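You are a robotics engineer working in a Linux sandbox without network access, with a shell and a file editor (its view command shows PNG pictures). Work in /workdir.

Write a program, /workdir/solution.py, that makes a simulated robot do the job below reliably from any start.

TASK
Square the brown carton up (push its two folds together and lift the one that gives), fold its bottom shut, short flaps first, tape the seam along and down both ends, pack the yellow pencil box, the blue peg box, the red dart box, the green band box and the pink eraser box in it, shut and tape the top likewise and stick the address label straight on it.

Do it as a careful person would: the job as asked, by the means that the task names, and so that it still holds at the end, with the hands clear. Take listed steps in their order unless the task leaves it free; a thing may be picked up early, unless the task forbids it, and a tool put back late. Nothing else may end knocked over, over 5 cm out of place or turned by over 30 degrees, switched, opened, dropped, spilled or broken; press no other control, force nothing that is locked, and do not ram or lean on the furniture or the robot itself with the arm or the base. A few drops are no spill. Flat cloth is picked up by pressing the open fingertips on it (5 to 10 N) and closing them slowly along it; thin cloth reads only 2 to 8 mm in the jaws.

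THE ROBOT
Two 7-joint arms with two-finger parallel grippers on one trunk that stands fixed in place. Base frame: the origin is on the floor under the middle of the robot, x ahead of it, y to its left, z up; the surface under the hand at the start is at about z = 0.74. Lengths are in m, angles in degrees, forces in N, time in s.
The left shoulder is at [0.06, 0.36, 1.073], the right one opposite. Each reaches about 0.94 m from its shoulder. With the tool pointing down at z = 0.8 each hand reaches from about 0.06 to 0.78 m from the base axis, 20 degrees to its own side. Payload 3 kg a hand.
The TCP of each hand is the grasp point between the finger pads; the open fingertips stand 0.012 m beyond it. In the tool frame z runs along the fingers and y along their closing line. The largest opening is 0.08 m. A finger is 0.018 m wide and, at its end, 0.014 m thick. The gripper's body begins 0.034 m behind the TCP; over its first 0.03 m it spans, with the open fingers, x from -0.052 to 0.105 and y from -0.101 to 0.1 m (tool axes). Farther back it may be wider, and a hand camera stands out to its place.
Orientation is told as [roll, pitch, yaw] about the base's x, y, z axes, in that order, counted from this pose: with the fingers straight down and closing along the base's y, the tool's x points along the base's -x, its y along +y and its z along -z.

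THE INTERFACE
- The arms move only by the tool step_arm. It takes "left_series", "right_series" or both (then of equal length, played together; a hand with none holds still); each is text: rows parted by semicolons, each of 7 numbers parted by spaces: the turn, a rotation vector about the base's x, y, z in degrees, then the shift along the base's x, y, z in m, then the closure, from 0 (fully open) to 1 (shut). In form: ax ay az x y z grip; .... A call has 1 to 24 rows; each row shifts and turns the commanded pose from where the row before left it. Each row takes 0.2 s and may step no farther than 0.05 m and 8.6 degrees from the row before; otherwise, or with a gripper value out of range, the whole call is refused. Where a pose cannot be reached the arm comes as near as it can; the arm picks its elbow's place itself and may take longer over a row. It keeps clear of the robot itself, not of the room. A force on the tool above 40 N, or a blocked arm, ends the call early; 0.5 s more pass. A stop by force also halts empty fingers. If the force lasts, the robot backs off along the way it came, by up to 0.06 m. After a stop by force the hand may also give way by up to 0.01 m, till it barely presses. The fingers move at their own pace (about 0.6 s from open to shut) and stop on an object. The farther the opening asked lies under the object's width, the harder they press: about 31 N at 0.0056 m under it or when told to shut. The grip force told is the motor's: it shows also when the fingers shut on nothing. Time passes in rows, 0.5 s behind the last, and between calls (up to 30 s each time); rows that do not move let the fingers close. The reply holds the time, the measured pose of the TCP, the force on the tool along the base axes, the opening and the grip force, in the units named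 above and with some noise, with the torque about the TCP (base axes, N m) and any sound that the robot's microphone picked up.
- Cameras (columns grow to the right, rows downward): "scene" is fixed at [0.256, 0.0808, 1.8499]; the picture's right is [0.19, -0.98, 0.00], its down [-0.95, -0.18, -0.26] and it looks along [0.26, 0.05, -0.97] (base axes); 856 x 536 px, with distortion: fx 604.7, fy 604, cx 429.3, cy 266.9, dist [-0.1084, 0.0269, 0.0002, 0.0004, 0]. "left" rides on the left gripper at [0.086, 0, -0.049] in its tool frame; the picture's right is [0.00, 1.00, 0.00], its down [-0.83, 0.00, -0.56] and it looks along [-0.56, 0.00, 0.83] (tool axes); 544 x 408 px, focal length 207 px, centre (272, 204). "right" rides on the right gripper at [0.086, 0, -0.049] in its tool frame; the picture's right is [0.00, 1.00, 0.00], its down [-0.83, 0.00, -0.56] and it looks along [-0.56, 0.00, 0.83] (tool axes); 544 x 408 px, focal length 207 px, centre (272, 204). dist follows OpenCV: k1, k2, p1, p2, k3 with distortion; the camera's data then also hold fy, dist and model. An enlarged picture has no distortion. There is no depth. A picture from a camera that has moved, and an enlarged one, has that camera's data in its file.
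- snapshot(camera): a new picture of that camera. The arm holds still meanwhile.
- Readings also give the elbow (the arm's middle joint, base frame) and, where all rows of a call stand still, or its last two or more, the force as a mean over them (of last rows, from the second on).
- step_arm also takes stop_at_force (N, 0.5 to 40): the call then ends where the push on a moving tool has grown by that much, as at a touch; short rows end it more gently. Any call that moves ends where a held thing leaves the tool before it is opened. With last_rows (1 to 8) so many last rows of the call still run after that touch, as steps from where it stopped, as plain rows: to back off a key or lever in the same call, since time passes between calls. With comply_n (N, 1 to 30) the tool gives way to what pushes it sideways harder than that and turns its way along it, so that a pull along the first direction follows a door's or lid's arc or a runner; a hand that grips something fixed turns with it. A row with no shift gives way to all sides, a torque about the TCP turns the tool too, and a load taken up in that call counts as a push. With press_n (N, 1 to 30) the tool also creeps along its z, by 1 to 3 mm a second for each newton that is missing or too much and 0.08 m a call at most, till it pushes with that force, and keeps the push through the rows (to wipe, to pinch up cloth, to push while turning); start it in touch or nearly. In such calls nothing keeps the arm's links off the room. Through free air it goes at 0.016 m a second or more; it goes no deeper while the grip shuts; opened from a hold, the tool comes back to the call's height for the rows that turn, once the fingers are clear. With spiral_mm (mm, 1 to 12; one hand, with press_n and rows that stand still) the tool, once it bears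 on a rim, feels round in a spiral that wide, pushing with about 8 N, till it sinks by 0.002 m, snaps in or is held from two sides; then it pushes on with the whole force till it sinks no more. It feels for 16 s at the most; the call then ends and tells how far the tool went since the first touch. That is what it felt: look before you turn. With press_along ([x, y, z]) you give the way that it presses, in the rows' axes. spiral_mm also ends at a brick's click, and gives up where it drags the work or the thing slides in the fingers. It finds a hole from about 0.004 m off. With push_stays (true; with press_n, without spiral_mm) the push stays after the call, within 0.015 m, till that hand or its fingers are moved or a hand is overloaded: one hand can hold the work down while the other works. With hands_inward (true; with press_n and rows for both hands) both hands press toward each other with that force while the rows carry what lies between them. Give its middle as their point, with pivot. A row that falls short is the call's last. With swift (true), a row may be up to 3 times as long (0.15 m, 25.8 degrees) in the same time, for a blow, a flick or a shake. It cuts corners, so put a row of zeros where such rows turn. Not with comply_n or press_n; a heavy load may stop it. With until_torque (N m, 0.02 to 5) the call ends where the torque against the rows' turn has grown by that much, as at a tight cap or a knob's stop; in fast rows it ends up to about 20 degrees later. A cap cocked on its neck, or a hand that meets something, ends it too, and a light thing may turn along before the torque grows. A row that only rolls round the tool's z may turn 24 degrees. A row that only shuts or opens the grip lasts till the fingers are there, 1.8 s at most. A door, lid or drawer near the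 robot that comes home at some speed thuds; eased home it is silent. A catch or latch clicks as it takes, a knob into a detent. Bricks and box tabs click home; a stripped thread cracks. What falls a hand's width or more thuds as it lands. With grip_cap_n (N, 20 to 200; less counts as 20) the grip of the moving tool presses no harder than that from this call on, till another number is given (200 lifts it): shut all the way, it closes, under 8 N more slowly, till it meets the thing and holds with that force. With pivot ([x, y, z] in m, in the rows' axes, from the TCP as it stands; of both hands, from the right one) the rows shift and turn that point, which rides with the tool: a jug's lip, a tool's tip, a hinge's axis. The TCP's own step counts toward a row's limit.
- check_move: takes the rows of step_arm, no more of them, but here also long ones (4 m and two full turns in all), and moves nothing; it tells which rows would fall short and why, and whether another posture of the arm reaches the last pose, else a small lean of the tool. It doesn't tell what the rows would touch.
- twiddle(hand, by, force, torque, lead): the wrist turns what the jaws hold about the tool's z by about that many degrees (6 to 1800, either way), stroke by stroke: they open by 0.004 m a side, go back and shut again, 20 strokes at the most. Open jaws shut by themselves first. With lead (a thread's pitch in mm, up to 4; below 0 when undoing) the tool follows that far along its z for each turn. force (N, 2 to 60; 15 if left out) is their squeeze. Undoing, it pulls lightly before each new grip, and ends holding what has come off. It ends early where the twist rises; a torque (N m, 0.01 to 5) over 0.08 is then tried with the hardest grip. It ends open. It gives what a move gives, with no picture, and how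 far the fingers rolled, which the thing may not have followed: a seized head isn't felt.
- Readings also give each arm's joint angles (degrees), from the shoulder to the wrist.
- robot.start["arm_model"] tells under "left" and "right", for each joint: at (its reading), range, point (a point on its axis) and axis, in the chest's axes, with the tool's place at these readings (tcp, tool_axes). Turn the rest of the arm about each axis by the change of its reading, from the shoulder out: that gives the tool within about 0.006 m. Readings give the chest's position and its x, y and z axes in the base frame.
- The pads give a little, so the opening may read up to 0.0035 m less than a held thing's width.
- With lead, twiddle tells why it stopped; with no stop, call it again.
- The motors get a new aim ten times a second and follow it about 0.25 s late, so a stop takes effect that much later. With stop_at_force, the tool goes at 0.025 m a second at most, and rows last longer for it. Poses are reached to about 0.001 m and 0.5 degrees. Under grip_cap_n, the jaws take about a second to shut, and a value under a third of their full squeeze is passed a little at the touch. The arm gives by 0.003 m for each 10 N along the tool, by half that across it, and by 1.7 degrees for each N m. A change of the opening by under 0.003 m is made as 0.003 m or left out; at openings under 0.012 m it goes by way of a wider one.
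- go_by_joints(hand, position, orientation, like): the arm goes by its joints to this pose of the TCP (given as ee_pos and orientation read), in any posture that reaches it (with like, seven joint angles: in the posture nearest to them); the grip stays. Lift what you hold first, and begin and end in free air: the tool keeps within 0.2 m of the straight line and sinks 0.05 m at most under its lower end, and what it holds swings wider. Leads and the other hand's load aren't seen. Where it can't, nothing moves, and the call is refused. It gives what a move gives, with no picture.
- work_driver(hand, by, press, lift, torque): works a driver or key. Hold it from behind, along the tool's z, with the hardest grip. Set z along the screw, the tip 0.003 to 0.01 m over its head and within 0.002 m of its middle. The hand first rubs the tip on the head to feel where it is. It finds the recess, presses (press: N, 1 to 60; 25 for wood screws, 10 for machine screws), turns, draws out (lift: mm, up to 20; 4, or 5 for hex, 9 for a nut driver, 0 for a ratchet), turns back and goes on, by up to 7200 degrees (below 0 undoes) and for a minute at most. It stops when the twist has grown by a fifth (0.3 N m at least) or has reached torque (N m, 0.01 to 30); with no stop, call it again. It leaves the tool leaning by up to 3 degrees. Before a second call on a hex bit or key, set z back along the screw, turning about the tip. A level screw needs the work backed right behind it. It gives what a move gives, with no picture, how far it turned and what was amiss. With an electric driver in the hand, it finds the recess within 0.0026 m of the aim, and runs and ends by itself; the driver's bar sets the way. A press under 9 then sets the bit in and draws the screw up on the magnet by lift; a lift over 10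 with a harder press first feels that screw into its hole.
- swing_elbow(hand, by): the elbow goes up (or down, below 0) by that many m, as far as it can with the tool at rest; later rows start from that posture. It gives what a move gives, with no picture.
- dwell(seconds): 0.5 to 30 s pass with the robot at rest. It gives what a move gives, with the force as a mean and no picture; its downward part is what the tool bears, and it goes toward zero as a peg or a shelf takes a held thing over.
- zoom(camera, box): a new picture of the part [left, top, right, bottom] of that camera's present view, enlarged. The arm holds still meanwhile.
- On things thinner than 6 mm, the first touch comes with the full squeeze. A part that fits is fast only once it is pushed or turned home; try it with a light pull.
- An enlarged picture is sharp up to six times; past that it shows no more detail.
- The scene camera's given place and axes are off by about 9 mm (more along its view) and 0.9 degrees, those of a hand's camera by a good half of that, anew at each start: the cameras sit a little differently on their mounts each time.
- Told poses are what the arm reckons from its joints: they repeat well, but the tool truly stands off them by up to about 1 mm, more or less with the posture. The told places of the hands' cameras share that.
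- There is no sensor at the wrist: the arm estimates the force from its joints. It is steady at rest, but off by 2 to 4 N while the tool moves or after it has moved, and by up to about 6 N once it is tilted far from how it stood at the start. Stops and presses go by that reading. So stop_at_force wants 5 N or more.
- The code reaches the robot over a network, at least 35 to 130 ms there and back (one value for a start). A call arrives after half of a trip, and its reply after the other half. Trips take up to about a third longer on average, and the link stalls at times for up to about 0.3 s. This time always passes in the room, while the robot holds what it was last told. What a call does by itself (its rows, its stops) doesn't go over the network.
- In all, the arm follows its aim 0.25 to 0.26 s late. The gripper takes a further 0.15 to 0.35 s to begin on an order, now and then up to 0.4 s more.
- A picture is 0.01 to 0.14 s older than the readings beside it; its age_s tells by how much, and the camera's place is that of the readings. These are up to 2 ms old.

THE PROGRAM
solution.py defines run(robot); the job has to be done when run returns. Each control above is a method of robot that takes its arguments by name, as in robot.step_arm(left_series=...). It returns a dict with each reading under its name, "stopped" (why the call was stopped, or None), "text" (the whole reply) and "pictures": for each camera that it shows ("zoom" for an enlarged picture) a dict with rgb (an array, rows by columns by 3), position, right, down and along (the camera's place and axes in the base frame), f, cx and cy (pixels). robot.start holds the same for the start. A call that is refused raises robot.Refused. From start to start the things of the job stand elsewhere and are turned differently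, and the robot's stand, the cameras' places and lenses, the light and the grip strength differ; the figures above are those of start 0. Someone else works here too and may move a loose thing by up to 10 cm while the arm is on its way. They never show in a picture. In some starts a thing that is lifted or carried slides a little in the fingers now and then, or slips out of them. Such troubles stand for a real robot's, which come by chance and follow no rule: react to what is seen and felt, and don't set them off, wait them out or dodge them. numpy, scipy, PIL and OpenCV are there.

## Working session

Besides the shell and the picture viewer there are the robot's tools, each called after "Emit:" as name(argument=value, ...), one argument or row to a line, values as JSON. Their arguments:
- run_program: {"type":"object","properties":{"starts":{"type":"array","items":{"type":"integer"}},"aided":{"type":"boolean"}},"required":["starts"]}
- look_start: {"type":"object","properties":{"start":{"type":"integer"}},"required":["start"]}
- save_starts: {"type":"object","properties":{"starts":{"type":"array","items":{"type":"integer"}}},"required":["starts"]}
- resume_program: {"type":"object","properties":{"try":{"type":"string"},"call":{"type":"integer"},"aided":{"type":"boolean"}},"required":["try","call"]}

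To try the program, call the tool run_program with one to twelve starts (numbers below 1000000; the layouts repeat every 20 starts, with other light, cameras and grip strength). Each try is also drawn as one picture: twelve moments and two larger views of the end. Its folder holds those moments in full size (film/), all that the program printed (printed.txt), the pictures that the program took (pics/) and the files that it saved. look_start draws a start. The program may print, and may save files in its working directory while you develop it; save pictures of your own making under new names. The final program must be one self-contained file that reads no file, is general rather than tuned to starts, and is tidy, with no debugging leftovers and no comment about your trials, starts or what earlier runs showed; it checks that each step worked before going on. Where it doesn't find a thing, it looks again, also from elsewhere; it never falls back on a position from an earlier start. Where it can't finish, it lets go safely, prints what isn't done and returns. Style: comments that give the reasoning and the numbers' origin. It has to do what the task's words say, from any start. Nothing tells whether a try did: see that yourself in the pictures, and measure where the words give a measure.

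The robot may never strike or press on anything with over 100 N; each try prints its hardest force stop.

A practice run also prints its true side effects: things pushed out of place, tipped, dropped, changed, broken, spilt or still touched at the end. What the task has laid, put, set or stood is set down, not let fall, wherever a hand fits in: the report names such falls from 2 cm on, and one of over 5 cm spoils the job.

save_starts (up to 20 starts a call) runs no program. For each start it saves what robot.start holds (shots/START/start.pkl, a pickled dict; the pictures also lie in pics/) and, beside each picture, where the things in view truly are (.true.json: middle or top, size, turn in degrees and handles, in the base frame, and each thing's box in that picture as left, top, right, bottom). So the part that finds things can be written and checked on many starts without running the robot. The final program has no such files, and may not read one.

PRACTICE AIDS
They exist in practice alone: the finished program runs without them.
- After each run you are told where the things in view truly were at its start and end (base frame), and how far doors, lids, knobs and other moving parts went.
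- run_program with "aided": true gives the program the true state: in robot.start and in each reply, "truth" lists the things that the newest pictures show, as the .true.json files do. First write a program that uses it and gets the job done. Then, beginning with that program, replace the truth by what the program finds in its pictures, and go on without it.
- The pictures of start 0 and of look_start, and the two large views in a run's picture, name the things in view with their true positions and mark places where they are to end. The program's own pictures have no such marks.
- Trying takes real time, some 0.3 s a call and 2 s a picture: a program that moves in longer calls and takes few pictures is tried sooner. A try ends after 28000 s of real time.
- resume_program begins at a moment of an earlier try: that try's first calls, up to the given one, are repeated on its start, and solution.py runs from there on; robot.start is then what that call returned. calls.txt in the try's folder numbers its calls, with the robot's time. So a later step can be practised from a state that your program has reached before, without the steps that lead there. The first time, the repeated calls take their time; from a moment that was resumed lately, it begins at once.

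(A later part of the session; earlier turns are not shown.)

```bash
cd /workdir && sed -n 280,600p dev/job.py
```

```text
        # Lying on a long wall, it has a short flap on the right, which is to become the far one.
        on_long_wall, u = carton.stance == FLAT, carton.u
        middle, _, inward, length, crease = carton.wall(0 if on_long_wall else 2)
        down, axes = (-carton.m, goal.axes * vec(-1, -1, 1)) if on_long_wall else (carton.s, goal.axes)
        # The fingers slant down by 35 degrees, so that the wrist can make the whole quarter turn.
        R = tool_axes(down * sin(35) - u * cos(35), -down * cos(35) - u * sin(35))
        pinch = (middle - inward * CARD / 2 + u * (crease + FLAP - 0.008) - down * (length / 2 - 0.055), R)
        lift = 0 if carton.stance == STANDING else 0.008
        way = [move(pinch) for move in tumble((carton.centre, carton.axes, carton.corners()), (goal.centre, axes), lift, 16)]
        self.reach(arm, [raised(pinch, u * 0.06 + Z * 0.06), raised(pinch, u * 0.04)] + way[::3])
        self.line(arm, [(*raised(pinch, u * 0.04), closure(0.036)), pinch], step=0.02)
        self.jaws(arm, 0)
        self.show("pinch", arm)  # DEV
        if arm.width < 0.001:
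            raise Failed("the fingers have missed the flap")
        self.keep(goal, carton)
        self.line(arm, way[1:], step=0.03)
        self.show("stood", arm)  # DEV
        self.jaws(arm, 0.03)
        self.shift(arm, Z * 0.06)
        if not self.see_carton(arm).is_near(goal, 0.025, 12):
            raise Failed("the carton does not stand where it should")

    # -------- folding

    def fold_short_flap(self, side):
        """Lead a short flap in by its edge, to 115 degrees: it springs back to about 55."""
        arm, carton = self.left, self.carton
        start, inward, R = carton.flaps[0, side], carton.wall(side)[2], tool_axes(-Z, -carton.n)

        def at(a):
            if a <= 90:
                return flap_edge(carton, side, -0.015, a) - inward * 0.004 - R @ TIP, R, SHUT
            # Past level the tip's rear edge bears on the flap's face.
            return flap_edge(carton, side, -0.015, a, FLAP - 0.018) + inward * 0.014 - R @ TIP, R, SHUT

        self.reach(arm, [raised(at(start), 0.04), at(start), at(115)])
        self.keep(carton.folded(side, 55))
        self.line(arm, raised(at(start), 0.012))
        self.line(arm, [at(start)] + [at(a) for a in (8, 16, 28, 40, 52, 65, 78, 90, 100, 108, 115) if a > start + 4], step=0.012)
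        self.show("short", arm)  # DEV
        # Back along the arc: lifted straight, the tip would drag the carton.
        self.line(arm, [at(a) for a in (100, 90, 75, 60, 45)] + [raised(at(45), 0.045)], step=0.02)

    def fold_right_flap(self):
        """The long flaps jam on short ones that stand up, so the left hand holds those down meanwhile."""
        left, right, carton = self.left, self.right, self.carton
        n = carton.n
        hold = (carton.centre - n * 0.033 + Z * (SHORT_CREASE + 0.0135), leaning(-n, 5, -n), closure(0.07))
        R = leaning(n, 38, n)

        def at(a):
            if a <= 90 - 38:
                return flap_edge(carton, 2, -0.07, a) - R @ TIP, R, SHUT
            return flap_edge(carton, 2, -0.07, a, FLAP - 0.009 - 0.0012 * cos(a) / sin(a)) - R @ TIP_EDGE, R, SHUT

        self.reach(left, [raised(hold, 0.08), hold, raised(hold, 0.1), raised(hold, Z * 0.12 - n * 0.08)])
        self.line(left, raised(hold, 0.05))
        self.line(left, hold, step=0.01)
        self.show("held", left)  # DEV
        self.jaws(right, 0)
        self.reach(right, [raised(at(0), Z * 0.04 + n * 0.03), at(0), at(36)])
        self.keep(carton.folded(2, 45).folded([0, 1], 85), carton.folded(2, 45))
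        self.line(right, raised(at(0), 0.012))
        self.line(right, [at(a) for a in (0, 8, 16, 26, 36)], step=0.01)
        self.show("36")  # DEV
        self.line(left, [raised(hold, 0.1), raised(hold, Z * 0.12 - n * 0.08)])
        self.line(right, [at(a) for a in (48, 60, 75, 90)], step=0.012)
        self.show("90", right)  # DEV
        self.wait(2)  # the crease sets a little while it is held
        self.line(right, [at(a) for a in (75, 60, 48, 38)] + [raised(at(38), Z * 0.04 + n * 0.02)], step=0.02)
        self.shift(right, n * 0.15 + Z * 0.08)

    def fold_left_flap(self):
        arm, carton = self.left, self.carton
        R = leaning(carton.s, 12, carton.s)

        def at(a):
            return flap_edge(carton, 3, 0.08, a) - carton.n * 0.004 - R @ TIP_EDGE, R, SHUT

        self.reach(arm, [raised(at(0), 0.05), at(0), at(90)])
        self.keep(carton.folded(3, 45))
        self.line(arm, raised(at(0), 0.012))
        self.line(arm, [at(a) for a in (0, 8, 16, 28, 40, 52, 65, 78, 90)], step=0.012)
        self.show("90", arm)  # DEV
        self.wait(2)
        self.line(arm, [at(a) for a in (75, 60, 48, 38)] + [raised(at(38), 0.02)], step=0.02)
        self.shift(arm, Z * 0.05)

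    def fold_shut(self):
        """Short flaps first. Each must stay at least so far in that the next can be folded over it."""
        for side, least, fold in ((1, 45, lambda: self.fold_short_flap(1)), (0, 45, lambda: self.fold_short_flap(0)),
                                  (2, 30, self.fold_right_flap), (3, 30, self.fold_left_flap)):
            if self.carton.flaps[0, side] < least:
                fold()
                if self.see_carton(self.left).flaps[0, side] < least:
                    raise Failed("a flap does not stay folded")

    def hold_shut(self):
        """Press both long flaps down at the near end; the left hand stays there."""
        arm, carton = self.left, self.carton
        R = leaning(carton.s, 12, carton.s)
        hold = carton.top + carton.s * 0.08 - R @ TIP_EDGE
        # A fingertip on the face of each flap, so that their sideways pushes cancel.
        self.reach(arm, [(hold + Z * 0.1, R), (hold, R), (hold + Z * 0.06 - carton.n * 0.08, R)])
        self.line(arm, [(hold + Z * 0.1, R, closure(0.064)), (hold + Z * 0.06, R)])
        self.line(arm, (hold - Z * 0.005, R), step=0.006)
        self.show("shut", arm)  # DEV

    # -------- taping

    def off_feeder(self, pose):
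        """How far the hand's body keeps from the label feeder, seen from above."""
        middle, ahead = self.feeder
        body = pose[0] + grid((-0.022, 0.022), np.linspace(-0.102, 0.102, 21), (-0.034,)) @ pose[1].T - middle
        outside = np.abs(body @ np.c_[ahead, np.cross(Z, ahead)]) - FEEDER_WIDTH / 2
        return outside.max(1).min()

    def holding(self, roller, axes):
        """The right hand's pose that puts the gun's roller there; the axes have x toward its tail, y toward its roll."""
        R = axes @ self.gun_in_hand[1].T
        return roller - R @ self.gun_in_hand[0], R

    def tipped(self, roller, axes):
        """The hand's poses while the lying gun is tipped up about its nose, and then lifted.

        Held level, its weight (4 N, 0.065 m from the fingers) swings it round in a grip of under
        23 N. So it is tipped till its lever is short enough for the grip that this hand has.
        """
        nose = roller + axes @ vec(-0.012, 0, GUN_MIDDLE - TABLE)
        turns = [rot(axes[:, 1], a) for a in np.linspace(0, np.degrees(np.arccos(np.clip(self.strength / 25, 0.7, 1))), 5)]
        poses = [self.holding(nose + Q @ (roller - nose), Q @ axes) for Q in turns]
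        return poses + [raised(poses[-1], 0.15)]

    def find_gun(self):
        """Find the gun. One that has fallen and stands on its roll is first tipped back toward its plate."""
        arm = self.right
        for _ in range(4):
            grip, ahead, out = self.search(arm, "tape gun", self.eyes.gun, 0.45, 0.27)
            if out[2] > cos(52):  # tilted any farther, the hand would meet the table
                return grip, ahead, out
            hub, facing = grip + GUN_RED[1].mean(0) @ (ahead, np.cross(out, ahead), out), unit(out * vec(1, 1, 0))
            # The push rises as the tipping gun does; a level one would only slide it.
            R = leaning(facing, 28, np.cross(Z, facing) * np.sign(facing[1]))
            push = [(hub + facing * along + Z * up - R @ TIP, R, SHUT)
                    for along, up in ((0.04, 0.1), (0.035, 0.012), (-0.055, 0.055), (-0.045, 0.13))]
            self.reach(arm, push)
            self.jaws(arm, 0)
            self.line(arm, push[1:], step=0.008)
            self.show("tipped", arm)  # DEV
            self.seen["tape gun"] = grip - facing * 0.05
        raise Failed("the tape gun does not lie down")

    def take_gun(self):
        arm = self.right
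        self.gun_in_hand = GUN_IN_HAND
        for _ in range(4):
            grip, ahead, out = self.find_gun()
            aside = np.cross(out, ahead)
            lying = (grip - ahead * GUN_GRIP[0] - aside * GUN_GRIP[1], tool_axes(-out, -ahead))
            pose = self.holding(*lying)
            self.reach(arm, [raised(pose, out * 0.08)] + self.tipped(*lying))
            self.line(arm, [(*arm.pose, closure(0.056)), raised(pose, out * 0.04)], step=0.02)
            handle = grip + out * GUN_HANDLE / 2 + np.outer(np.linspace(-0.08, 0.01, 20), ahead)
            if self.eyes.share(self.eyes.look(arm), handle, GUN_TINT) < 0.85:  # it has been moved meanwhile
                print("!! gun moved")  # DEV
                self.shift(arm, Z * 0.06)
                continue
            shift = next((d for d in np.arange(0, 0.04, 0.005) if self.off_feeder(raised(pose, aside * d)) > 0.011), 0.04)
            if not shift or out[2] < 1:
                self.line(arm, pose, step=0.008)
                if np.linalg.norm(arm.measured[0] - pose[0]) < 0.003:
                    break
                print("!! gun blocked")  # DEV
                shift = 0.025
            # The hand's body would land on the label feeder: draw the gun aside by the top of its handle.
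            print("   gun shift", shift)  # DEV
            self.line(arm, raised(pose, 0.02), step=0.01)
            self.jaws(arm, 0)
            self.shift(arm, aside * shift, step=0.01)
            self.jaws(arm, 0.056)
            self.shift(arm, Z * 0.06)
            self.seen["tape gun"] = grip + aside * shift
        else:
            raise Failed("the hand finds no room at the tape gun")
        self.jaws(arm, 0)
        self.show(f"gun {arm.squeeze}", arm)  # DEV
        self.handle_at_grasp = self.eyes.handle(self.eyes.look(arm))
        if abs(arm.width - GUN_HANDLE) > 0.004 or self.handle_at_grasp is None:
            raise Failed("the fingers have missed the tape gun's handle")
        self.gun_home, self.strength = self.gun_home or lying, arm.squeeze
        arm.carry("tape gun", [(*(GUN_IN_HAND[0] + GUN_IN_HAND[1] @ vec(-a, b, 0)), r) for a, b, r in GUN_BALLS])
        self.line(arm, self.tipped(*lying)[1:], step=0.015, turn=4)

    def sight_gun(self):
        """See how the gun has moved in the fingers since they shut on it; tell whether it can be used so."""
        handle = self.eyes.handle(self.eyes.look(self.right))
        if handle is None:
            return False
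        moved = np.nan_to_num(handle - self.handle_at_grasp)
        print("   in hand", f3(moved * (1e3, 1e3, 1)))  # DEV
        along, across, turn = moved * (np.abs(moved) > (0.005, 0.002, 1.3))  # less is the picture's own error
        roller, axes = GUN_IN_HAND
        self.gun_in_hand = (axes @ vec(along, 0, across) + rot(Y, turn) @ roller, rot(Y, turn) @ axes)
        return math.hypot(along, across) < 0.015 and abs(turn) < 8

    def put_back(self, arm):
        """Lay the gun or a box back where it lay when it was lifted."""
        is_gun = arm.thing == "tape gun"
        way = self.tipped(*self.gun_home)[::-1] if is_gun else [raised(self.box_home, 0.12), self.box_home]
        self.reach(arm, way + [raised(way[-1], 0.09)])
        self.line(arm, way[1:], step=0.015, turn=4)
        self.show("laid", arm)  # DEV
        self.seen[arm.thing], self.gun_home = arm.pose[0], None
        arm.carry()
        self.jaws(arm, arm.width + 0.034)
        self.shift(arm, Z * 0.09)

    def tape(self):
        """Roll one strip up the far end, along the seam and down the near end, and cut it there."""
        left, right = self.left, self.right
        if self.gun_home:  # it has slipped: if it leans on something now, it is first laid back in its place
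            self.park(left)
            if self.find_gun()[2][2] < 1:
                self.take_gun()
                self.put_back(right)
        self.hold_shut()
        unheld = self.carton  # its flaps stand ajar, unless a faulty strip keeps them down already
        self.keep(unheld.folded([0, 1, 2, 3], 90), unheld)
        carton = self.see_carton(right, unit(unheld.n - 0.6 * unheld.s), 45)
        self.keep(carton, carton.but(flaps=unheld.flaps))
        if carton.flaps[0].min() < 80 or self.eyes.gapes(self.carton_view, carton):
            raise Failed("a flap has slipped past the finger that holds it down")
        top, s, n = carton.top, carton.s, carton.n
        longer = 0.0  # by so much the gun is felt to stand farther out of the fingers than it is seen to

        def gun(slope, along, up):
            """The roller's axis along and up from the top's middle; slope 90 is upright, 0 level, handle to the robot."""
            tail = s * cos(slope) + Z * sin(slope)
            return self.holding(top + s * along + Z * up - n * 0.001 + tail * longer, tool_axes(-n, tail))

        def roll(*states, step=0.008):
            """Tell whether tape was heard to come off the roll, as it does about every 0.03 m."""
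            self.sounds.clear()
            self.line(right, [gun(*state) for state in states], step=step, turn=5)
            self.wait()
            heard = list(self.sounds); self.show(f3(np.array(states[-1]) * (1, 1e3, 1e3)) + f' M {right.moment @ n:.2f}', right); self.sounds = heard  # DEV
            return "rip" in self.sounds

        # The legs end just above half the wall's height, where those of the two strips would meet.
        leg = -0.039
        self.take_gun()
        self.reach(right, [gun(86, -0.126, 0.1), gun(86, -0.126, leg), gun(100, -0.1035, 0.013), gun(100, 0, 0.013)])
        if not self.sight_gun():
            raise Failed("the tape gun has shifted in the fingers")
        for wanted in (5.5, 7):
            roll((86, -0.126, leg), step=0.03)
            free_force, free_moment = right.force, right.moment
            # The tape takes hold from about 4 N on. Over the gun's length the moment tells that more
            # surely than the force does; gun, wrist and carton give by 0.002 m for each newton.
            for along in np.arange(-0.108, -0.095, 0.003):
                if roll((86, along, leg), step=0.004) or (right.moment - free_moment) @ n > -GUN_GRIP[0] * wanted:
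                    break
            # That moment pries weak jaws apart, and they bear 4 N only while they are pried on.
            deeper = min(along + np.interp(self.strength, (23, 29), (0.011, 0.002)), -0.09)
            if roll((86, along + 0.002, leg), (86, deeper, -0.004), step=0.006):
                break
            roll((86, -0.126, -0.004))
        else:
            raise Failed("the tape does not take hold on the far end")
        # Round each edge without bearing on it, or the roller would hang there.
        roll((88, -0.113, 0.004), (96, -0.11, 0.015), (100, -0.1035, 0.018), (100, -0.088, 0.018), (100, -0.088, 0.013))
        for _ in range(4):  # upright, the gun gives by only 0.0003 m for each newton
            push = ((right.force - free_force) @ Z + (right.measured[0] - right.pose[0]) @ Z / 0.0003) / 2
            if 5 < push < 11:
                break
            longer += np.clip(0.0003 * (push - 8), -0.002, 0.003)
            roll((100, -0.088, 0.013))
        if not roll((100, 0, 0.013)):
            raise Failed("the gun lays no tape on the seam")
        # Half a strip keeps the flaps down, so the left hand can change to the taped half.
        R = tool_axes(0.31 * s + 0.42 * n - 0.85 * Z, -s - n)
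        hold = (top - s * 0.07 - n * 0.025 - Z * 0.005 - lowest_tip(R), R)
        ahead = right.follow(right.joints, [right.pose, gun(55, 0.06, 0.012), gun(22, 0.112, leg), gun(50, 0.116, leg)])
        self.line(left, [raised(left.pose, Z * 0.03 + s * 0.02), (*raised(left.pose, Z * 0.06 + s * 0.02 - n * 0.08), SHUT)])
        self.reach(left, [raised(hold, Z * 0.06 - n * 0.13), raised(hold, 0.035), hold], ahead[6::3])
        roll((72, 0.03, 0.013), (55, 0.06, 0.012))
        self.line(left, raised(hold, 0.035))
        self.line(left, hold, step=0.01)
        self.sight_gun()
        roll((40, 0.08, 0.012), (25, 0.1, 0.013))
        roll((22, 0.113, 0.011), (22, 0.121, 0.003), (22, 0.121, -0.012))
        roll((22, 0.112, -0.014), step=0.004)
        end = leg + 0.003  # the gun sags a little when it is held level
        roll((22, 0.112, end))
        # Tipped forward by 46 degrees or more, the gun meets the wall with its blade first.
        roll((22, 0.118, end), (48, 0.117, end))
        for slope, along in ((48, 0.115), (50, 0.114), (52, 0.113), (54, 0.112), (56, 0.111)):
            if "snap" in self.sounds:
                break
            roll((slope, along, end))
        roll((50, 0.14, end), (60, 0.14, 0.07), step=0.02)
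        self.line(left, [raised(hold, 0.04), raised(hold, Z * 0.07 - n * 0.14)])
        self.line(right, raised(gun(80, 0.1, 0.1), n * 0.1))
        self.put_back(right)
        self.check_tape()

    def check_tape(self):
        """The flaps must stay down, and the strip must show all along the seam and on both ends."""
        arm = self.left
        carton = self.see_carton(arm)
        top, s, n = carton.top, carton.s, carton.n
        seam = top + np.outer(np.linspace(-0.092, 0.092, 12), s)
        covered = self.eyes.taped(self.carton_view, seam, n)
        for end, name, turns in ((s, "near", (-45, -60, -27)), (-s, "far", (50, 60, 40))):
            leg = top + end * (LONG / 2 + CARD) - np.outer((0.012, 0.02, 0.028), Z)
            for turn in turns:
                with suppress(NoWay):
                    view = self.view(arm, top + end * 0.09, rot(Z, turn) @ end, 45, 0.2, 0.3)
                    covered |= self.eyes.taped(view, seam, n)  # where it glares from one side, it shows from another
                    if self.eyes.taped(view, leg, n).all():
```

```bash
cd /workdir && cat dev/core.py dev/motion.py; cat dev/near.py dev/lg.sh dev/pv.py dev/pp.py
```

```text
import math
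from contextlib import suppress
from functools import cached_property
from itertools import combinations, islice, permutations

import cv2
import numpy as np
from scipy.optimize import least_squares
from scipy.spatial.transform import Rotation

# ---------------------------------------------------------------- geometry

X, Y, Z = np.eye(3)
DOWN = np.diag([-1.0, 1.0, -1.0])  # tool axes at roll = pitch = yaw = 0
TABLE = 0.74


def vec(*values):
    return np.array(values, float)


def unit(v):
    return np.asarray(v, float) / np.linalg.norm(v)


def sin(degrees):
    return np.sin(np.radians(degrees))


def cos(degrees):
    return np.cos(np.radians(degrees))


def heading(degrees):
    return vec(cos(degrees), sin(degrees), 0)


def bearing(way):
    return np.degrees(np.arctan2(way[1], way[0]))


def wrap(degrees, period=360):
    return (degrees + period / 2) % period - period / 2


def rot(axis, degrees):
    return Rotation.from_rotvec(unit(axis) * np.radians(degrees)).as_matrix()


def turn_between(a, b):
    """Rotation vector (degrees, base axes) that takes the axes a to the axes b."""
    return Rotation.from_matrix(b @ np.swapaxes(a, -1, -2)).as_rotvec(degrees=True)


def tool_axes(z, x):
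    """Tool axes with the fingers along z and the camera on the side of x."""
    z = unit(z)
    x = unit(x - z * (x @ z))
    return np.c_[x, np.cross(z, x), z]


def grid(xs, ys, zs):
    return np.array([(x, y, z) for x in xs for y in ys for z in zs], float)


def split(start, goal, step, turn):
    """Poses after start up to goal, in equal steps of at most step m and turn degrees."""
    w = turn_between(start[1], goal[1])
    n = max(1, math.ceil(max(np.linalg.norm(goal[0] - start[0]) / step, np.linalg.norm(w) / turn) - 1e-6))
    return n, lambda f: (start[0] + (goal[0] - start[0]) * f,
                         Rotation.from_rotvec(w * f, degrees=True).as_matrix() @ start[1])


class Failed(Exception):
    """A step did not work; the text says what was seen or felt."""


class NoWay(Failed):
    """No clear way leads to a pose; nothing has moved."""


# ---------------------------------------------------------------- arm model
# step_arm keeps the arms off each other but not off the room, and the room's wall runs
# close by the left shoulder. So the program carries a model of the arms and chooses, before
# each stretch of work, a posture from which that stretch stays clear of everything.

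# Link lengths and ranges are those of robot.start["arm_model"] with all joints turned to zero.
JOINT_LOW = vec(-164, -99, -164, 6, -164, -33, -209)
JOINT_HIGH = vec(164, 99, 164, 174, 164, 179, 119)
UPPER_ARM, FOREARM, WRIST = vec(0.0825, 0, 0.316), vec(-0.0825, 0, 0.384), vec(-0.088, 0, 0.207)

# Balls (x, y, z, radius) that fill the right arm's outline, link by link; the left arm is its
# mirror image. Each list is told from the joint that carries it, the last from the TCP.
LINK_BALLS = [np.array(balls) for balls in (
    [(0, 0.06, 0, 0.062), (0, -0.06, 0, 0.062), (0, 0, -0.1, 0.062)],
    [(0, 0, 0.1, 0.062), (0, 0, 0.16, 0.06), (0, 0, 0.22, 0.06)],
    [(0, 0.068, 0, 0.056), (0, 0, 0, 0.056), (0, -0.068, 0, 0.056), (-0.05, 0, -0.04, 0.055)],
    [(-0.05, 0, 0.04, 0.055), (-0.0825, 0, 0.1, 0.06), (-0.0825, 0, 0.16, 0.06)],
    [(0, 0.04, -0.18, 0.05), (0, 0.075, -0.13, 0.035), (0, 0.09, -0.08, 0.033), (0, 0.075, 0, 0.055)],
    [(0, 0, 0, 0.052), (-0.045, 0, 0, 0.05), (-0.088, 0, -0.035, 0.048), (-0.088, 0, 0.01, 0.048)],
    [(0, y, z, 0.024) for y in (-0.08, -0.04, 0, 0.04, 0.08) for z in (-0.056, -0.085)]
    + [(0.092, 0, -0.066, 0.026), (-0.04, 0, -0.063, 0.02), (0, 0, -0.125, 0.046), (0, 0, -0.16, 0.046)])]
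SHOULDER_BALLS = 6  # so many of them make up the shoulder and the upper arm,
ARM_BALLS = 21  # and so many the arm without its hand


def about(axis, degrees):
    """Stack of rotations about the y (1) or z (2) axis."""
    c, s = cos(degrees), sin(degrees)
    m = np.zeros(np.shape(c) + (3, 3))
    i, j = (axis + 1) % 3, (axis + 2) % 3
    m[..., axis, axis], m[..., i, i], m[..., j, j], m[..., j, i], m[..., i, j] = 1, c, c, s, -s
    return m


def joint_margin(q):
    return np.minimum(q - JOINT_LOW, JOINT_HIGH - q).min(-1)


class Arm:
    """One arm: its model, the pose it was last told and what it carries."""

    def __init__(self, name, chest):
        self.name = name
        self.sign = 1 if name == "right" else -1
        self.shoulder = chest + vec(0.06, -0.36 * self.sign, 0)
        self.thing, self.held = None, 0.0  # the name and the width of what the hand holds
        self.load = np.zeros((0, 4))  # balls round it, in tool axes
        self.pose = self.grip = None  # as last told
        self.joints = self.measured = self.force = self.moment = self.width = self.squeeze = None  # as last read

    def carry(self, thing=None, balls=()):
        """Note what the hand holds from now on, or that it is empty."""
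        self.thing, self.held, self.load = thing, self.width if thing else 0.0, np.reshape(balls, (-1, 4))

    def links(self, q):
        """Origin and axes of each link, for any stack of postures."""
        axes, R = [], np.eye(3)
        for i in range(7):
            R = R @ (about(1, q[..., i]) if i % 2 else about(2, self.sign * q[..., i]))
            axes.append(R)
        shoulder = self.shoulder + np.zeros(q.shape[:-1] + (3,))
        elbow = shoulder + axes[2] @ UPPER_ARM
        wrist = elbow + axes[3] @ FOREARM
        return [shoulder, shoulder, elbow, elbow, wrist, wrist, wrist + axes[5] @ WRIST], axes

    def balls(self, q):
        """Centres and radii of the balls round the arm and its load."""
        sets = [b * vec(1, self.sign, 1, 1) for b in LINK_BALLS]
        sets[-1] = np.r_[sets[-1], [(0, k * (self.width / 2 + 0.005), -0.005, 0.017) for k in (1, -1)], self.load]
        centres = [o[..., None, :] + b[:, :3] @ np.swapaxes(R, -1, -2) for o, R, b in zip(*self.links(q), sets)]
        return np.concatenate(centres, -2), np.concatenate(sets)[:, 3]

    def postures(self, pose):
        """All postures that reach a pose, in closed form, for every second degree of the last joint."""
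        q7 = np.arange(JOINT_LOW[6], JOINT_HIGH[6], 2.0)
        hand = pose[1] @ about(2, -self.sign * q7)
        reach = pose[0] - self.shoulder - hand @ WRIST
        upper, fore = np.linalg.norm(UPPER_ARM), np.linalg.norm(FOREARM)
        with np.errstate(invalid="ignore"):  # out of reach gives NaN, which the last line drops
            q4 = np.degrees(np.arccos(((reach ** 2).sum(1) - upper ** 2 - fore ** 2) / (2 * upper * fore))
                            + np.arcsin(UPPER_ARM[0] / upper) - np.arcsin(FOREARM[0] / fore))
            a, b = about(1, -q4) @ UPPER_ARM + FOREARM, np.einsum("nji,nj->ni", hand, reach)
            roll = np.degrees(np.arcsin(-b[:, 1] / a[:, 0]))
            found = []
            for q5 in (roll, 180 - roll):
                q6 = np.degrees(np.arctan2(a[:, 0] * cos(q5), a[:, 2]) - np.arctan2(b[:, 0], b[:, 2]))
                m = hand @ np.swapaxes(about(1, q4) @ about(2, q5) @ about(1, q6), 1, 2)
                for k in (1, -1):
                    q1, q2, q3 = np.degrees([np.arctan2(k * m[:, 1, 2], k * m[:, 0, 2]), k * np.arccos(m[:, 2, 2]),
                                             np.arctan2(k * m[:, 2, 1], -k * m[:, 2, 0])])
                    found.append(np.c_[wrap(np.c_[self.sign * q1, q2, self.sign * q3, q4, self.sign * q5, q6]), q7])
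            found = np.concatenate(found)
            return found[joint_margin(found) > 0]

    def follow(self, q, poses):
        """Postures along a path of rows, which the arm follows with the least turning of its joints."""
        path = [q]
        for start, goal in zip(poses, poses[1:]):
            n, at = split(start, goal, 0.04, 8)
            for k in range(1, n + 1):
                p, R = at(k / n)
                for _ in range(2):
                    origins, axes = self.links(q)
                    spin = np.stack([A[..., 1] if i % 2 else self.sign * A[..., 2] for i, A in enumerate(axes)], -2)
                    lever = origins[6][..., None, :] - np.stack(origins[:1] * 3 + origins[3:], -2)
                    J = np.concatenate([np.cross(spin, lever), spin], -1)
                    error = np.concatenate([p - origins[6], np.radians(turn_between(axes[6], R))], -1)
                    gain = np.linalg.solve(np.swapaxes(J, -1, -2) @ J + 1e-5 * np.eye(6), error[..., None])
                    q = q + np.degrees(J @ gain)[..., 0]
                path.append(q)
        return np.stack(path, -2)


# ---------------------------------------------------------------- moving


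def gap(a, b):
    """Least distance between two sets of balls, for each posture of the first."""
    apart = np.linalg.norm(a[0][..., :, None, :] - b[0], axis=-1)
    return (apart - a[1][:, None] - b[1]).min((-1, -2))


class Mover:
    """The robot's controls in terms of poses (TCP, tool axes), with the checks that they lack."""

    def __init__(self, robot):
        self.robot = robot
        reading = robot.dwell(seconds=0.5)
        self.chest = np.array(reading["chest position"])
        self.arms = self.left, self.right = Arm("left", self.chest), Arm("right", self.chest)
        self.sounds = []
        self.wall = 0.51  # y of the room's wall: just beside the left shoulder till it has been seen
        self.leaflet = 0.62  # x of the leaflet's foot, likewise at its nearest
        self.blocks = {}  # things that stand in the way, as (lowest corner, highest corner)
        self.trails = {arm: [] for arm in self.arms}  # the postures that each arm last came through
        self.seen = {}  # where each loose thing was last seen or held
        self.read(reading)
        for arm in self.arms:
            arm.pose = arm.measured
            arm.grip = 1.0 if arm.squeeze > 5 else float(np.clip(1 - arm.width / 0.08, 0, 1))

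    def read(self, reply):
        for arm in self.arms:
            turn = Rotation.from_euler("xyz", reply[arm.name + "_orientation"], degrees=True)
            arm.measured = (np.array(reply[arm.name + "_ee_pos"]), turn.as_matrix() @ DOWN)
            arm.joints = np.array(reply[arm.name + "_joint angles"])
            arm.force = np.array(reply[arm.name + "_ft_force"])
            arm.moment = np.array(reply[arm.name + "_moment"])
            arm.width, arm.squeeze = reply[arm.name + "_width"], reply[arm.name + "_gripper_force"]
        for line in reply["text"].split("\n"):
            if line.startswith("heard"):
                self.sounds += line.split(":", 1)[1].replace(",", " ").split()
        return reply

    def other(self, arm):
        return self.right if arm is self.left else self.left

    def check(self, stopped, moved=()):
        """After a call: raise what went wrong in it."""
        if stopped:
            for arm in moved:
                arm.pose = arm.measured
        for arm in self.arms:
            if arm.thing and (arm.width < arm.held / 2 - 0.002 or arm in moved and "left the tool" in (stopped or "")):
                thing, self.seen[arm.thing] = arm.thing, vec(*arm.measured[0][:2], TABLE + 0.02)
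                arm.carry()
                raise Failed(f"the {thing} has slipped out of the fingers")
        if stopped:
            raise Failed("the arm was stopped: " + stopped)

    def wait(self, seconds=0.5):
        self.check(self.read(self.robot.dwell(seconds=seconds))["stopped"])

    def rows(self, ways, step=0.045, turn=8.0):
        """Take one hand, or both in step, through poses (TCP, axes[, closure]), by so many m and degrees a row."""
        ways = {arm: [way] if isinstance(way, tuple) else way for arm, way in ways.items()}
        lines = {arm: [] for arm in ways}
        for i in range(len(next(iter(ways.values())))):
            legs = {arm: split(lines[arm][-1] if i else arm.pose, way[i], step, turn) for arm, way in ways.items()}
            n = max(leg[0] for leg in legs.values())
            for arm, way in ways.items():
                grip = way[i][2] if len(way[i]) > 2 else lines[arm][-1][2] if i else arm.grip
                lines[arm] += [(*legs[arm][1](k / n), grip) for k in range(1, n + 1)]
        self.audit(lines)  # DEV
        for first in range(0, len(next(iter(lines.values()))), 24):
            series = {}
            for arm, line in lines.items():
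                text = []
                for p, R, arm.grip in line[first:first + 24]:
                    text.append(" ".join(f"{v:.6f}" for v in (*turn_between(arm.pose[1], R), *(p - arm.pose[0]), arm.grip)))
                    arm.pose = (p, R)
                series[arm.name + "_series"] = "; ".join(text)
            self.check(self.read(self.robot.step_arm(**series))["stopped"], lines)

    def line(self, arm, poses, **options):
        self.rows({arm: poses}, **options)

    def shift(self, arm, by, **options):
        self.line(arm, (arm.pose[0] + by, arm.pose[1]), **options)

    def jaws(self, arm, opening):
        """Set the opening (m) and wait for the fingers."""
        self.line(arm, (*arm.pose, max(0, 1 - opening / 0.08)))
        self.wait()

    def off_leaflet(self, points):
        """Distance from the leaflet, a sheet of 0.297 m that leans back by 27 degrees."""
        x, z = points[..., 0], points[..., 2] - TABLE
        return np.maximum(cos(27) * (self.leaflet - x) + sin(27) * z, z - 0.297 * cos(27))

    def room(self, arm, q, in_transit, against=None):
        """Clearance of postures, 1 being ample and 0 a touch or a joint at its end.

        At work the hand is meant to be near things, so then only the arm is kept off them.
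        against gives postures of the other arm, where it will not stay as it is.
        """
        centres, radii = arm.balls(q)
        x, y, z = np.moveaxis(centres, -1, 0)
        free = self.off_leaflet(centres)
        free = np.minimum(free, z - TABLE - 0.08)  # the label feeder is the tallest of the low things
        free = np.minimum(free, x + 0.2)  # what stands behind the robot is never seen
        for low, high in self.blocks.values():
            free = np.minimum(free, np.linalg.norm(np.clip(centres, low, high) - centres, axis=-1))
        free = (free - radii)[..., :None if in_transit else ARM_BALLS].min(-1)
        own = np.linalg.norm(centres[..., ARM_BALLS - 4:, None, :] - centres[..., None, :SHOULDER_BALLS, :], axis=-1)
        own = (own - radii[ARM_BALLS - 4:, None] - radii[:SHOULDER_BALLS]).min((-1, -2))
        own = np.minimum(own, np.linalg.norm(centres[..., SHOULDER_BALLS + 1, :] - self.chest, axis=-1) - 0.22)  # elbow and trunk
        other = self.other(arm)
        apart = np.min([gap((centres, radii), other.balls(p)) for p in ([other.joints] if against is None else against)], 0)
        # Nearer than about 0.02 m to itself the robot swings an elbow away, on the left into the wall.
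        return np.stack([joint_margin(q) / 20, (self.wall - (y + radii).max(-1)) / 0.025, free / 0.03,
                         (own - 0.015) / 0.04, (apart - 0.02) / 0.04])

    def is_clear(self, arm, postures, berth):
        """Whether the straight way in joint space through postures keeps berth (m) off things. Its ends may be nearer."""
        if min(map(joint_margin, postures[1:])) < 2:
            return False
        way = np.concatenate([np.linspace(a, b, 4 + int(np.abs(b - a).max() / 5)) for a, b in zip(postures, postures[1:])])
        tcp = arm.links(way)[0][6]
        gone = np.r_[0, np.cumsum(np.linalg.norm(np.diff(tcp, axis=0), axis=1))]
        room = self.room(arm, way, True)[1:]
        needed = np.minimum(room[:, :1] + gone / 0.15, room[:, -1:] + (gone[-1] - gone) / 0.15)
        needed = np.minimum(needed, vec(0.4, berth / 0.03, 0.4, 0.4)[:, None])
        return (room > needed - 0.1).all() and tcp[:, 2].min() > min(tcp[0, 2], tcp[-1, 2]) - 0.03

    def choose(self, arm, poses, against=None):
        """Postures for the first pose, ranked by the clearance on the rows through the others."""
        q = arm.postures(poses[0])
        q = q[(np.abs(q[:, 0]) < 100) & (np.abs(q[:, 2]) < 130)]  # upper arm neither behind the back nor wrung
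        if not len(q):
            return q, q[:, 0]
        q = q[::max(1, len(q) // 70)]
        path = arm.follow(q, poses)
        keep = np.unique(np.linspace(0, path.shape[1] - 1, 12).round().astype(int))
        clear = np.minimum(self.room(arm, path[:, keep], False, against).min((0, 2)), joint_margin(path).min(1) / 20)
        # A joint that whirls on a short row tells of a singular posture, where the model can't be trusted.
        clear = np.minimum(clear, (32 - np.abs(np.diff(path, axis=1)).max((1, 2), initial=0)) / 16)
        order = np.argsort(np.abs(q - arm.joints).sum(1) / 2000 + np.abs(q[:, 2]) / 300 - np.minimum(clear, 1))
        return q[order], clear[order]

    def reach(self, arm, poses, against=None):
        """Go through free air to the first pose, in a posture that suits the rows through the others."""
        poses = [poses] if isinstance(poses, tuple) else poses
        options, clear = self.choose(arm, poses, against)
        goals = options[clear > max(0, clear.max(initial=0) - 0.35)][:6]
        self.plan_note(arm, options, clear, poses, against)  # DEV
        for _ in range(3):
            # A fast swing strays from the model by a centimetre or so: a narrow way is the second choice.
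            way = next((w for berth, count in ((0.045, 60), (0.012, None)) for w in islice(self.ways(arm, goals, poses[0]), count)
                        if self.is_clear(arm, [arm.joints] + w, berth)), None)
            if way is None:
                break
            self.trails[arm] = [arm.joints] + way[:-1]
            try:
                for q in way:
                    self.swing(arm, q)
                return
            except self.robot.Refused as refusal:
                print("  !refused", refusal, np.round(arm.joints), np.round(q))  # DEV
                goals = goals[np.abs(goals - way[-1]).max(1) > 10]
        raise NoWay(f"the {arm.name} arm finds no clear way to {np.round(poses[0][0], 2)}")

    def swing(self, arm, goal):
        """Go straight in joint space, in pieces so nearly straight for the tool that go_by_joints keeps to them."""
        start = arm.joints
        origins, axes = arm.links(start + (goal - start) * np.linspace(0, 1, 9)[:, None])
        tcp, R = origins[6], axes[6][-1]
        if np.linalg.norm(tcp - np.linspace(tcp[0], tcp[-1], 9), axis=1).max() < 0.12 and \
                tcp[:, 2].min() > min(tcp[0, 2], tcp[-1, 2]) - 0.03 and np.abs(goal - start).max() < 150:
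            angles = Rotation.from_matrix(R @ DOWN).as_euler("xyz", degrees=True)
            try:
                reply = self.read(self.robot.go_by_joints(
                    hand=arm.name, position=tcp[-1].tolist(), orientation=angles.tolist(), like=goal.tolist()))
            except self.robot.Refused:  # it refuses wide turns of a loaded hand, but not their halves
                if np.abs(goal - start).max() < 25:
                    raise
            else:
                arm.pose = (tcp[-1], R)
                self.way_note(arm, goal)  # DEV
                return self.check(reply["stopped"], [arm])
        self.swing(arm, (start + goal) / 2)
        self.swing(arm, goal)

    def ways(self, arm, goals, pose):
        """Ways to the goal postures: straight, over higher poses, back by the last way, by ever wider detours."""
        yield from ([q] for q in goals)
        for rise in (0.06, 0.12, 0.2):
            above_start = arm.follow(arm.joints, [arm.pose, (arm.pose[0] + rise * Z, arm.pose[1])])[-1]
            for q in goals:
                above_goal = arm.follow(q, [pose, (pose[0] + rise * Z, pose[1])])[-1]
                yield from ([above_goal, q], [above_start, q], [above_start, above_goal, q])
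        yield from (self.trails[arm][::-1] + [q] for q in goals)
        chance = np.random.default_rng(0)
        for spread in np.linspace(8, 50, 120):
            for q in goals[:3]:
                ends = [arm.follow(p, [at, (at[0] + 0.05 * Z, at[1])])[-1] for p, at in ((arm.joints, arm.pose), (q, pose))]
                yield [ends[0], np.mean(ends, 0) + chance.normal(0, spread, 7), ends[1], q]
import glob,re,sys
for f in sorted(glob.glob('/workdir/runs/'+(sys.argv[1] if len(sys.argv)>1 else '1[01]')+'*/log.txt')):
    L=open(f).read().split('\n'); g=re.findall(r'\[gun ([\d.]+)',open(f).read())
    for i,l in enumerate(L):
        if l.startswith('[(25.0,100.0,13.0)'):
            s=''
            for k in L[i+1:i+16]:
                m=re.match(r'\[\(([\d.]+),([\d.]+),(-?[\d.]+)\) M (-?[\d.]+)\].*F\((.*),(.*),(.*)\) w([\d.]+)(.*)',k)
                if not m or m[1]=='60.0': break
                s+=f" {m[2][:-2]}:{float(m[5]):.0f},{float(m[7]):.0f}"+('w'+m[8] if float(m[8])>22.3 else '')+('r' if 'rip' in m[9] else '')+('S' if 'snap' in m[9] else '')
            e=[re.search(r'd\((.*?),.*err \((.*?),',k) for k in L[i:i+24] if 'standing' in k and 'err' in k]; b=[re.search(r'err \((.*?),',k) for k in L[max(0,i-30):i] if 'standing' in k and 'err' in k]
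            print(f[14:26],g[0],'err',b[-1][1] if b else '',s,'moved',f'{float(e[0][1])-float(e[0][2]):.0f}' if e else '')
#!/bin/bash
# lg.sh RUN_startK 'from pattern' N : N lines of the log from the first match on
grep -v '!way' /workdir/runs/$1/log.txt | awk -v p="$2" 'f||$0~p{f=1;print}' | head -n ${3:-30} | cut -c1-${4:-165}
# montage of saved views: pv.py RUN COLS WIDTH sel...   (sel: numbers, a:b, or text in step/kind)
import sys,glob,pickle,cv2,numpy as np,os
def load(run):
    d=glob.glob(f'/workdir/runs/{run}*')[0]; return [dict(pickle.load(open(f,'rb')),n=int(f[-7:-4]),run=os.path.basename(d)) for f in sorted(glob.glob(d+'/view*.pkl'))]
def sheet(ims,cols,W,out='/workdir/pics/m.png'):
    ims=[cv2.resize(i,(W,int(i.shape[0]*W/i.shape[1])),interpolation=cv2.INTER_AREA if W<i.shape[1] else cv2.INTER_CUBIC) for i in ims]; H=max(i.shape[0] for i in ims)
    M=np.zeros((H*-(-len(ims)//cols),W*cols,3),np.uint8)
    for k,i in enumerate(ims): M[k//cols*H:k//cols*H+i.shape[0],k%cols*W:k%cols*W+W]=i
    cv2.imwrite(out,M[...,::-1])
def tag(im,t): im=np.ascontiguousarray(im).copy(); cv2.putText(im,t,(4,18),0,.6,(0,0,0),3); cv2.putText(im,t,(4,18),0,.6,(255,255,0),1); return im
if __name__=='__main__':
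    V=load(sys.argv[1]); o=[]
    for s in sys.argv[4:] or [':']:
        if ':' in s: a,b=s.split(':'); o+=V[int(a) if a else None:int(b) if b else None]
        elif s.isdigit(): o+=[v for v in V if v['n']==int(s)]
        else: o+=[v for v in V if s in v['step'] or s in v.get('kind','')]
    sheet([tag(v['pic']['rgb'],f"{v['n']} {v['arm'][0]} {v.get('kind','')}") for v in o],int(sys.argv[2]),int(sys.argv[3]))
# montage of an unaided run's pictures: pp.py RUN COLS WIDTH from to
import sys,glob,cv2,os
sys.path.insert(0,'/workdir/dev'); from pv import sheet,tag
d=glob.glob(f'/workdir/runs/{sys.argv[1]}*')[0]; fs=[f for f in sorted(glob.glob(d+'/pics/*.png')) if int(sys.argv[4])<=int(os.path.basename(f).split('_')[0])<=int(sys.argv[5])]
sheet([tag(cv2.imread(f)[...,::-1],os.path.basename(f)[:-4]) for f in fs],int(sys.argv[2]),int(sys.argv[3])); print(len(fs))
```

```bash
cd /workdir && sed -n 1,90p dev/stub.py | cut -c1-200; cat dev/devlib.py | cut -c1-200
```

```text
# ---- truth-based eyes (development only)
import pickle
WALLS=[([0.42, 0.548], 0.69), ([0.511, 0.321], 0.548), ([0.821, 0.501], 0.698), ([0.618, 0.349], 0.645), ([0.47, 0.457], 0.65), ([0.495, 0.38], 0.545), ([0.559, 0.437], 0.555), ([0.485, 0.352], 0.605)
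class Tap:
    """keeps the last picture reply"""
    def __init__(s,robot): s.robot=robot
    def snapshot(s,**k): s.last=s.robot.snapshot(**k); return s.last
    def zoom(s,**k): s.last=s.robot.zoom(**k); return s.last
RealEyes=Eyes
def true_flat(T):
    P=[];A=[]
    for k,o in (('brown carton',.07),('back wall',-.07),('left wall',.1),('right wall',-.1)):
        if k in T: P.append((np.array(T[k]['centre'][:2]),o))
    for k,t in T.items():
        if k.endswith('wall'): a=np.array(t['axis'][:2]); A.append(a*np.sign(a[0]))
        if k.endswith('flap'): a=np.array(t['axis'][:2]); a=a*np.sign(a[1]); A.append(vec(a[1],-a[0]))
    if not A or not P: return None
    a=unit(np.mean(A,0)); e=vec(-a[1],a[0]); c=np.mean([p-e*o for p,o in P],0)
    return Carton(*c,np.degrees(np.arctan2(a[1],a[0])),88,FLAT)
def true_gun(T):
    if 'red tape gun' not in T: return None
    t=T['red tape gun']; u=heading(t['yaw']); w=np.cross(Z,u); p=np.array(t['centre'])+u*(.138+GUN_GRIP[0])+w*(-.052+GUN_GRIP[1]); p[2]=GUN_MIDDLE; return p,u
def true_box(T,name): t=T.get(name); return t and (np.array(t['centre']),heading(t['yaw']),t['size'])
def true_label(T): t=T.get('address label'); return t and (np.array(t['centre']),heading(wrap(t['yaw']+90,180)))
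def true_tray(T): t=T['grey stock tray']; return np.array(t['centre'])+grid((-.5,.5),(-.5,.5),(0,))*vec(*t['size'])@rot(Z,t['yaw']).T
def true_bounds(K):
    l=K.get('carton leaflet',dict(centre=[.75],yaw=-90)); foot=l['centre'][0]-.0965-abs(.2*sin(l['yaw']+90))*.5
    return min(WALLS,key=lambda a:np.linalg.norm(np.array(a[0])-K['yellow pencil box']['centre'][:2]))[1],foot
def told(name,o,t):
    print('   ',name,'None' if o is None else f3(o[0],3)+f' {bearing(o[1]):.0f}','' if t is None else 'true '+f3(t[0],3) if o is None else 'err '+f3((o[0]-t[0])*1e3)+f' {wrap(bearing(o[1])-bearing(t[1
def told_carton(o,T,guess):
    try: t=true_flat(T) if o.skew>80 else true_carton(T,o or guess)
    except Exception as e: t=None
    if o is None: print('   carton None',guess.stance,'' if t is None else f'true ({t.x:.3f},{t.y:.3f}) {t.yaw:.1f} {t.skew:.1f} '+f3(t.flaps[0],0)); return t
    print(f'   {o.stance} ({o.x:.3f},{o.y:.3f}) d({(o.x-guess.x)*1e3:.0f},{(o.y-guess.y)*1e3:.0f}) yaw {o.yaw:.1f} skew {o.skew:.1f}',f3(o.flaps[0],0),f'q{getattr(o,"quality",0):.2f}',
          '' if t is None else f'err ({(o.x-t.x)*1e3:.1f},{(o.y-t.y)*1e3:.1f}) {o.yaw-t.yaw:.1f} {o.skew-t.skew:.1f} '+(f3(o.flaps[0]-t.flaps[0],0) if np.abs(o.flaps[0]-t.flaps[0]).max()>4.5 else ''))
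class TrueEyes(RealEyes):
    """the real finders; saves views and logs their errors against the truth"""
    def __init__(s,robot):
        super().__init__(Tap(robot)); s.n=0; s.quiet=False; s.known={t['name'].replace('brown carton ',''):t for t in robot.start.get('truth',[])}
    def look(s,arm,point=None,size=None):
        v=super().look(arm,point,size); r=s.robot.last; pic=r['pictures'].get('zoom') or r['pictures'][arm.name]; v.T={t['name'].replace('brown carton ',''):t for t in r.get('truth',[])}; s.known.upda
        s.n+=1; v.rec=dict(pic=pic,arm=arm.name,pose=arm.measured,truth=v.T,step=getattr(s.job,'now',''),joints={a.name:a.joints for a in s.job.arms},widths={a.name:a.width for a in s.job.arms},poses=
    def save(s,v,**k): v.rec.update(k); pickle.dump(v.rec,open(f'view{v.n:03d}.pkl','wb'))
    def handle(s,v): o=super().handle(v); s.save(v,kind='handle',answer=o); return o
    def calibrate(s,views):
        o=super().calibrate(views); told_carton(o,views[0].T,o); print('   mounts',*[f3(c.mount*1e3) for c in s.cameras.values()])
        for v in views: s.save(v,cams={k:dict(vars(c)) for k,c in s.cameras.items()})
        return o
    def bounds(s,views):
        o=super().bounds(views); K=s.known
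        try: t=true_bounds(K); print(f'   wall {o[0]:.3f} ({t[0]:.3f}) leaflet {o[1]:.3f} ({t[1]:.3f}) tray {o[2][:,1].min():.3f} ({true_tray(K)[:,1].min():.3f})')
        except (KeyError,ValueError): print('   bounds',o[:2])
        return o
    def gun(s,v): o=super().gun(v); s.save(v,kind='gun',answer=o); told(f'gun{v.n}'+(f' tilt {np.degrees(np.arccos(o[2][2])):.0f}' if o and o[2][2]<1 else ''),o,true_gun(v.T)); return o
    def gapes(s,v,c): o=super().gapes(v,c); print(f'   dark {s.dark:.2f}'); return o
    def box(s,v,name): o=super().box(v,name); s.save(v,kind=name,answer=o); told(name.split()[0]+str(v.n),o,true_box(v.T,name)); return o
    def label(s,v,*a): o=super().label(v,*a); s.save(v,kind='label',answer=o); told(f'label{v.n}',o,true_label(v.T)); return o
    def carton(s,v,gs):
        o,q=super().carton(v,gs); o.quality=q; t=told_carton(o,v.T,gs[0]); s.save(v,kind='carton',guess=vars(gs[0]),answer=t and vars(t),found=vars(o)); return o,q
def true_carton(T,guess):
    obs=[]
    for k,t in T.items():
        lng=k=='brown carton' or k.startswith(('front','back'))
        if k=='brown carton' or k.endswith(' wall'): obs.append((lng,0,np.array(t['centre']),t))
        elif k.endswith(' flap'): obs.append((lng,1,np.array(t['pivot']),t))
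    if len(obs)<2: return None
    def pts(c,lng,flap):
        o=[]
        for side in((2,3) if lng else (0,1)):
            m,w,inn,_,cr=c.wall(side); m=m-inn*CARD/2
            o+=[(m+c.u*cr,0,side),(m-c.u*cr,1,side)] if flap else [(m,0,side)]
        return o
    def near(c,o): return min(pts(c,o[0],o[1]),key=lambda q:np.linalg.norm(q[0]-o[2]))
    def mk(x): return guess.but(x=x[0],y=x[1],yaw=x[2],skew=x[3])
    x0=vec(guess.x,guess.y,guess.yaw,guess.skew)
    def f(x):
        c=mk(x); r=[near(c,o)[0]-o[2] for o in obs]
        for o in obs:
            if o[1]: a=np.array(o[3]['axis']); w=c.s if o[0] else c.m; r.append((a*np.sign(a@w)-w)*.05)
        return np.r_[np.ravel(r),(x-x0)*vec(.001,.001,1e-5,1e-5)]
    x=min((least_squares(f,x0+d,x_scale=vec(.01,.01,5,5)) for d in grid((0,-.06,.06),(0,-.06,.06),(0,))@np.eye(3,4)),key=lambda r:r.cost) if np.abs(f(x0)).max()>.02 else least_squares(f,x0,x_scale=vec
    c=mk(x.x); fl=c.flaps.copy()
    for o in obs:
        if o[1]: q=near(c,o); fl[q[1],q[2]]=o[3]['now']
    c=c.but(flaps=fl); c.res=float(np.sqrt(np.mean([np.sum((near(c,o)[0]-o[2])**2) for o in obs])))
    if c.res>.008: print('   carton does not fit',c.res,{k:(t.get('centre'),t.get('now')) for k,t in T.items() if 'wall' in k or k=='brown carton'}); return None
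    return c


# ---- development aids (left out of the final file)
np.set_printoptions(precision=4, suppress=True, linewidth=200)
A=vec; T0=TABLE
import builtins
LOG=[]
def print(*a,**k):
    if not LOG: LOG.append(open('log.txt','w') if not globals().get('DRY') else None)
    if LOG[0]: builtins.print(*a,**k,file=LOG[0]); LOG[0].flush()
    if not LOG[0] or str(a[0]).startswith(('ABORT','Not done','!!','Could not')): builtins.print(*a,**k)
def f3(v,n=1): return '('+','.join(f'{x:.{n}f}' for x in v)+')'
def _audit(s,lines):
    for arm,line in lines.items():
        path=arm.follow(arm.joints,[arm.pose]+line); r=s.room(arm,path,False).min(1)
        if len(lines)>1: r=r[:4]
        if 'square' in s.now: r[2]=1
        if r.min()<.0 and getattr(s,'warned',0)<6: s.warned=getattr(s,'warned',0)+1; print('  !audit',arm.name,'lim/wall/free/own/other',f3(r,2),f3(line[-1][0],3),f3(path[-1],0))
Mover.audit=_audit
def _pn(s,arm,o,c,poses,against):
    if len(c)==0: print('  !plan',arm.name,'no IK',f3(poses[0][0],3))
    elif c.max()<.4:
        k=c.argmax(); P=arm.follow(o[k],poses); r=s.room(arm,P,False,against); print('  !plan',arm.name,sys._getframe(2).f_code.co_name,f3(r.min(1),2),f3(r.argmin(1)/max(1,len(P)-1),1),f3(o[k],0),'->'
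import sys
Mover.plan_note=_pn
Mover.way_note=lambda s,arm,q: np.abs(q-arm.joints).max()>4 and print('  !way',arm.name,f3(q,0),f3(arm.joints,0))
def _show(s,tag='',*arms):
    print(f'[{tag}]'+''.join(f" |{a.name[0].upper()} {f3(a.measured[0]*1000,0)} e{f3((a.measured[0]-a.pose[0])*1000)} F{f3(a.force)} w{a.width*1000:.1f}" for a in arms or s.arms),*s.sounds); s.sounds.
Mover.show=_show
def _look(s,p,w=0.5,c='scene'):
    if c=='scene':
        if not hasattr(s,'cam'): s.cam=s.robot.start.get('pictures',{}).get('scene') or s.robot.snapshot(camera='scene')['pictures']['scene']
        k=s.cam
    else:
        P,R=getattr(s,c).measured; k=dict(position=P+R@A(.086,0,-.049),right=R@Y,down=R@A(-.827,0,-.562),along=R@A(-.562,0,.827),f=206.9,cx=272,cy=204)
    d=np.asarray(p)-k['position']; z=d@k['along']; u=k['cx']+k['f']*(d@k['right'])/z; v=k['cy']+k['f']*(d@k['down'])/z; a=k['f']*w/2/z
    W,H=(856,536) if c=='scene' else (544,408); a=min(a,W/2); b=a*H/W
    u=min(max(u,a),W-a); v=min(max(v,b),H-b)
    r=s.robot.zoom(camera=c,box=[int(max(0,u-a)),int(max(0,v-b)),int(min(W,u+a)),int(min(H,v+b))])
    s.truth={t['name'].replace('brown carton ',''):t for t in r.get('truth',[])}
    T=s.truth; print('   ',{k.replace(' flap','').replace('bottom','b').replace('top','t'):v['now'] for k,v in T.items() if 'now' in v and(abs(v['now'])>2.5 and abs(v['now']-90)>1.5)}, [T['brown carto
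    return r['pictures']['zoom']
Mover.look=_look
Mover.q=lambda s: print('   q',f3(s.left.joints,0),f3(s.right.joints,0))
def dump_state(j,t):
    d={k:v for k,v in vars(j).items() if k not in('robot','eyes','left','right','arms','carton','cam','truth','others','carton_view','trails')}
    return dict(t=t,job=d,carton=j.carton and vars(j.carton),arms=[(a.pose,a.grip,a.load) for a in j.arms],cams={k:dict(vars(c)) for k,c in j.eyes.cameras.items()},n=j.eyes.n,known=j.eyes.known)
def load_state(j,s):
    vars(j).update(s['job']); j.eyes.n,j.eyes.known=s['n'],s['known']
    for k,c in s['cams'].items(): vars(j.eyes.cameras[k]).update(c)
    if s['carton']: j.carton=Carton(**{k:s['carton'][k] for k in("x", "y", "yaw", "skew", "stance", "flaps")})
    for a,v in zip(j.arms,s['arms']): a.pose,a.grip,a.load=v
    if s['carton']: j.see_carton(j.left)
```

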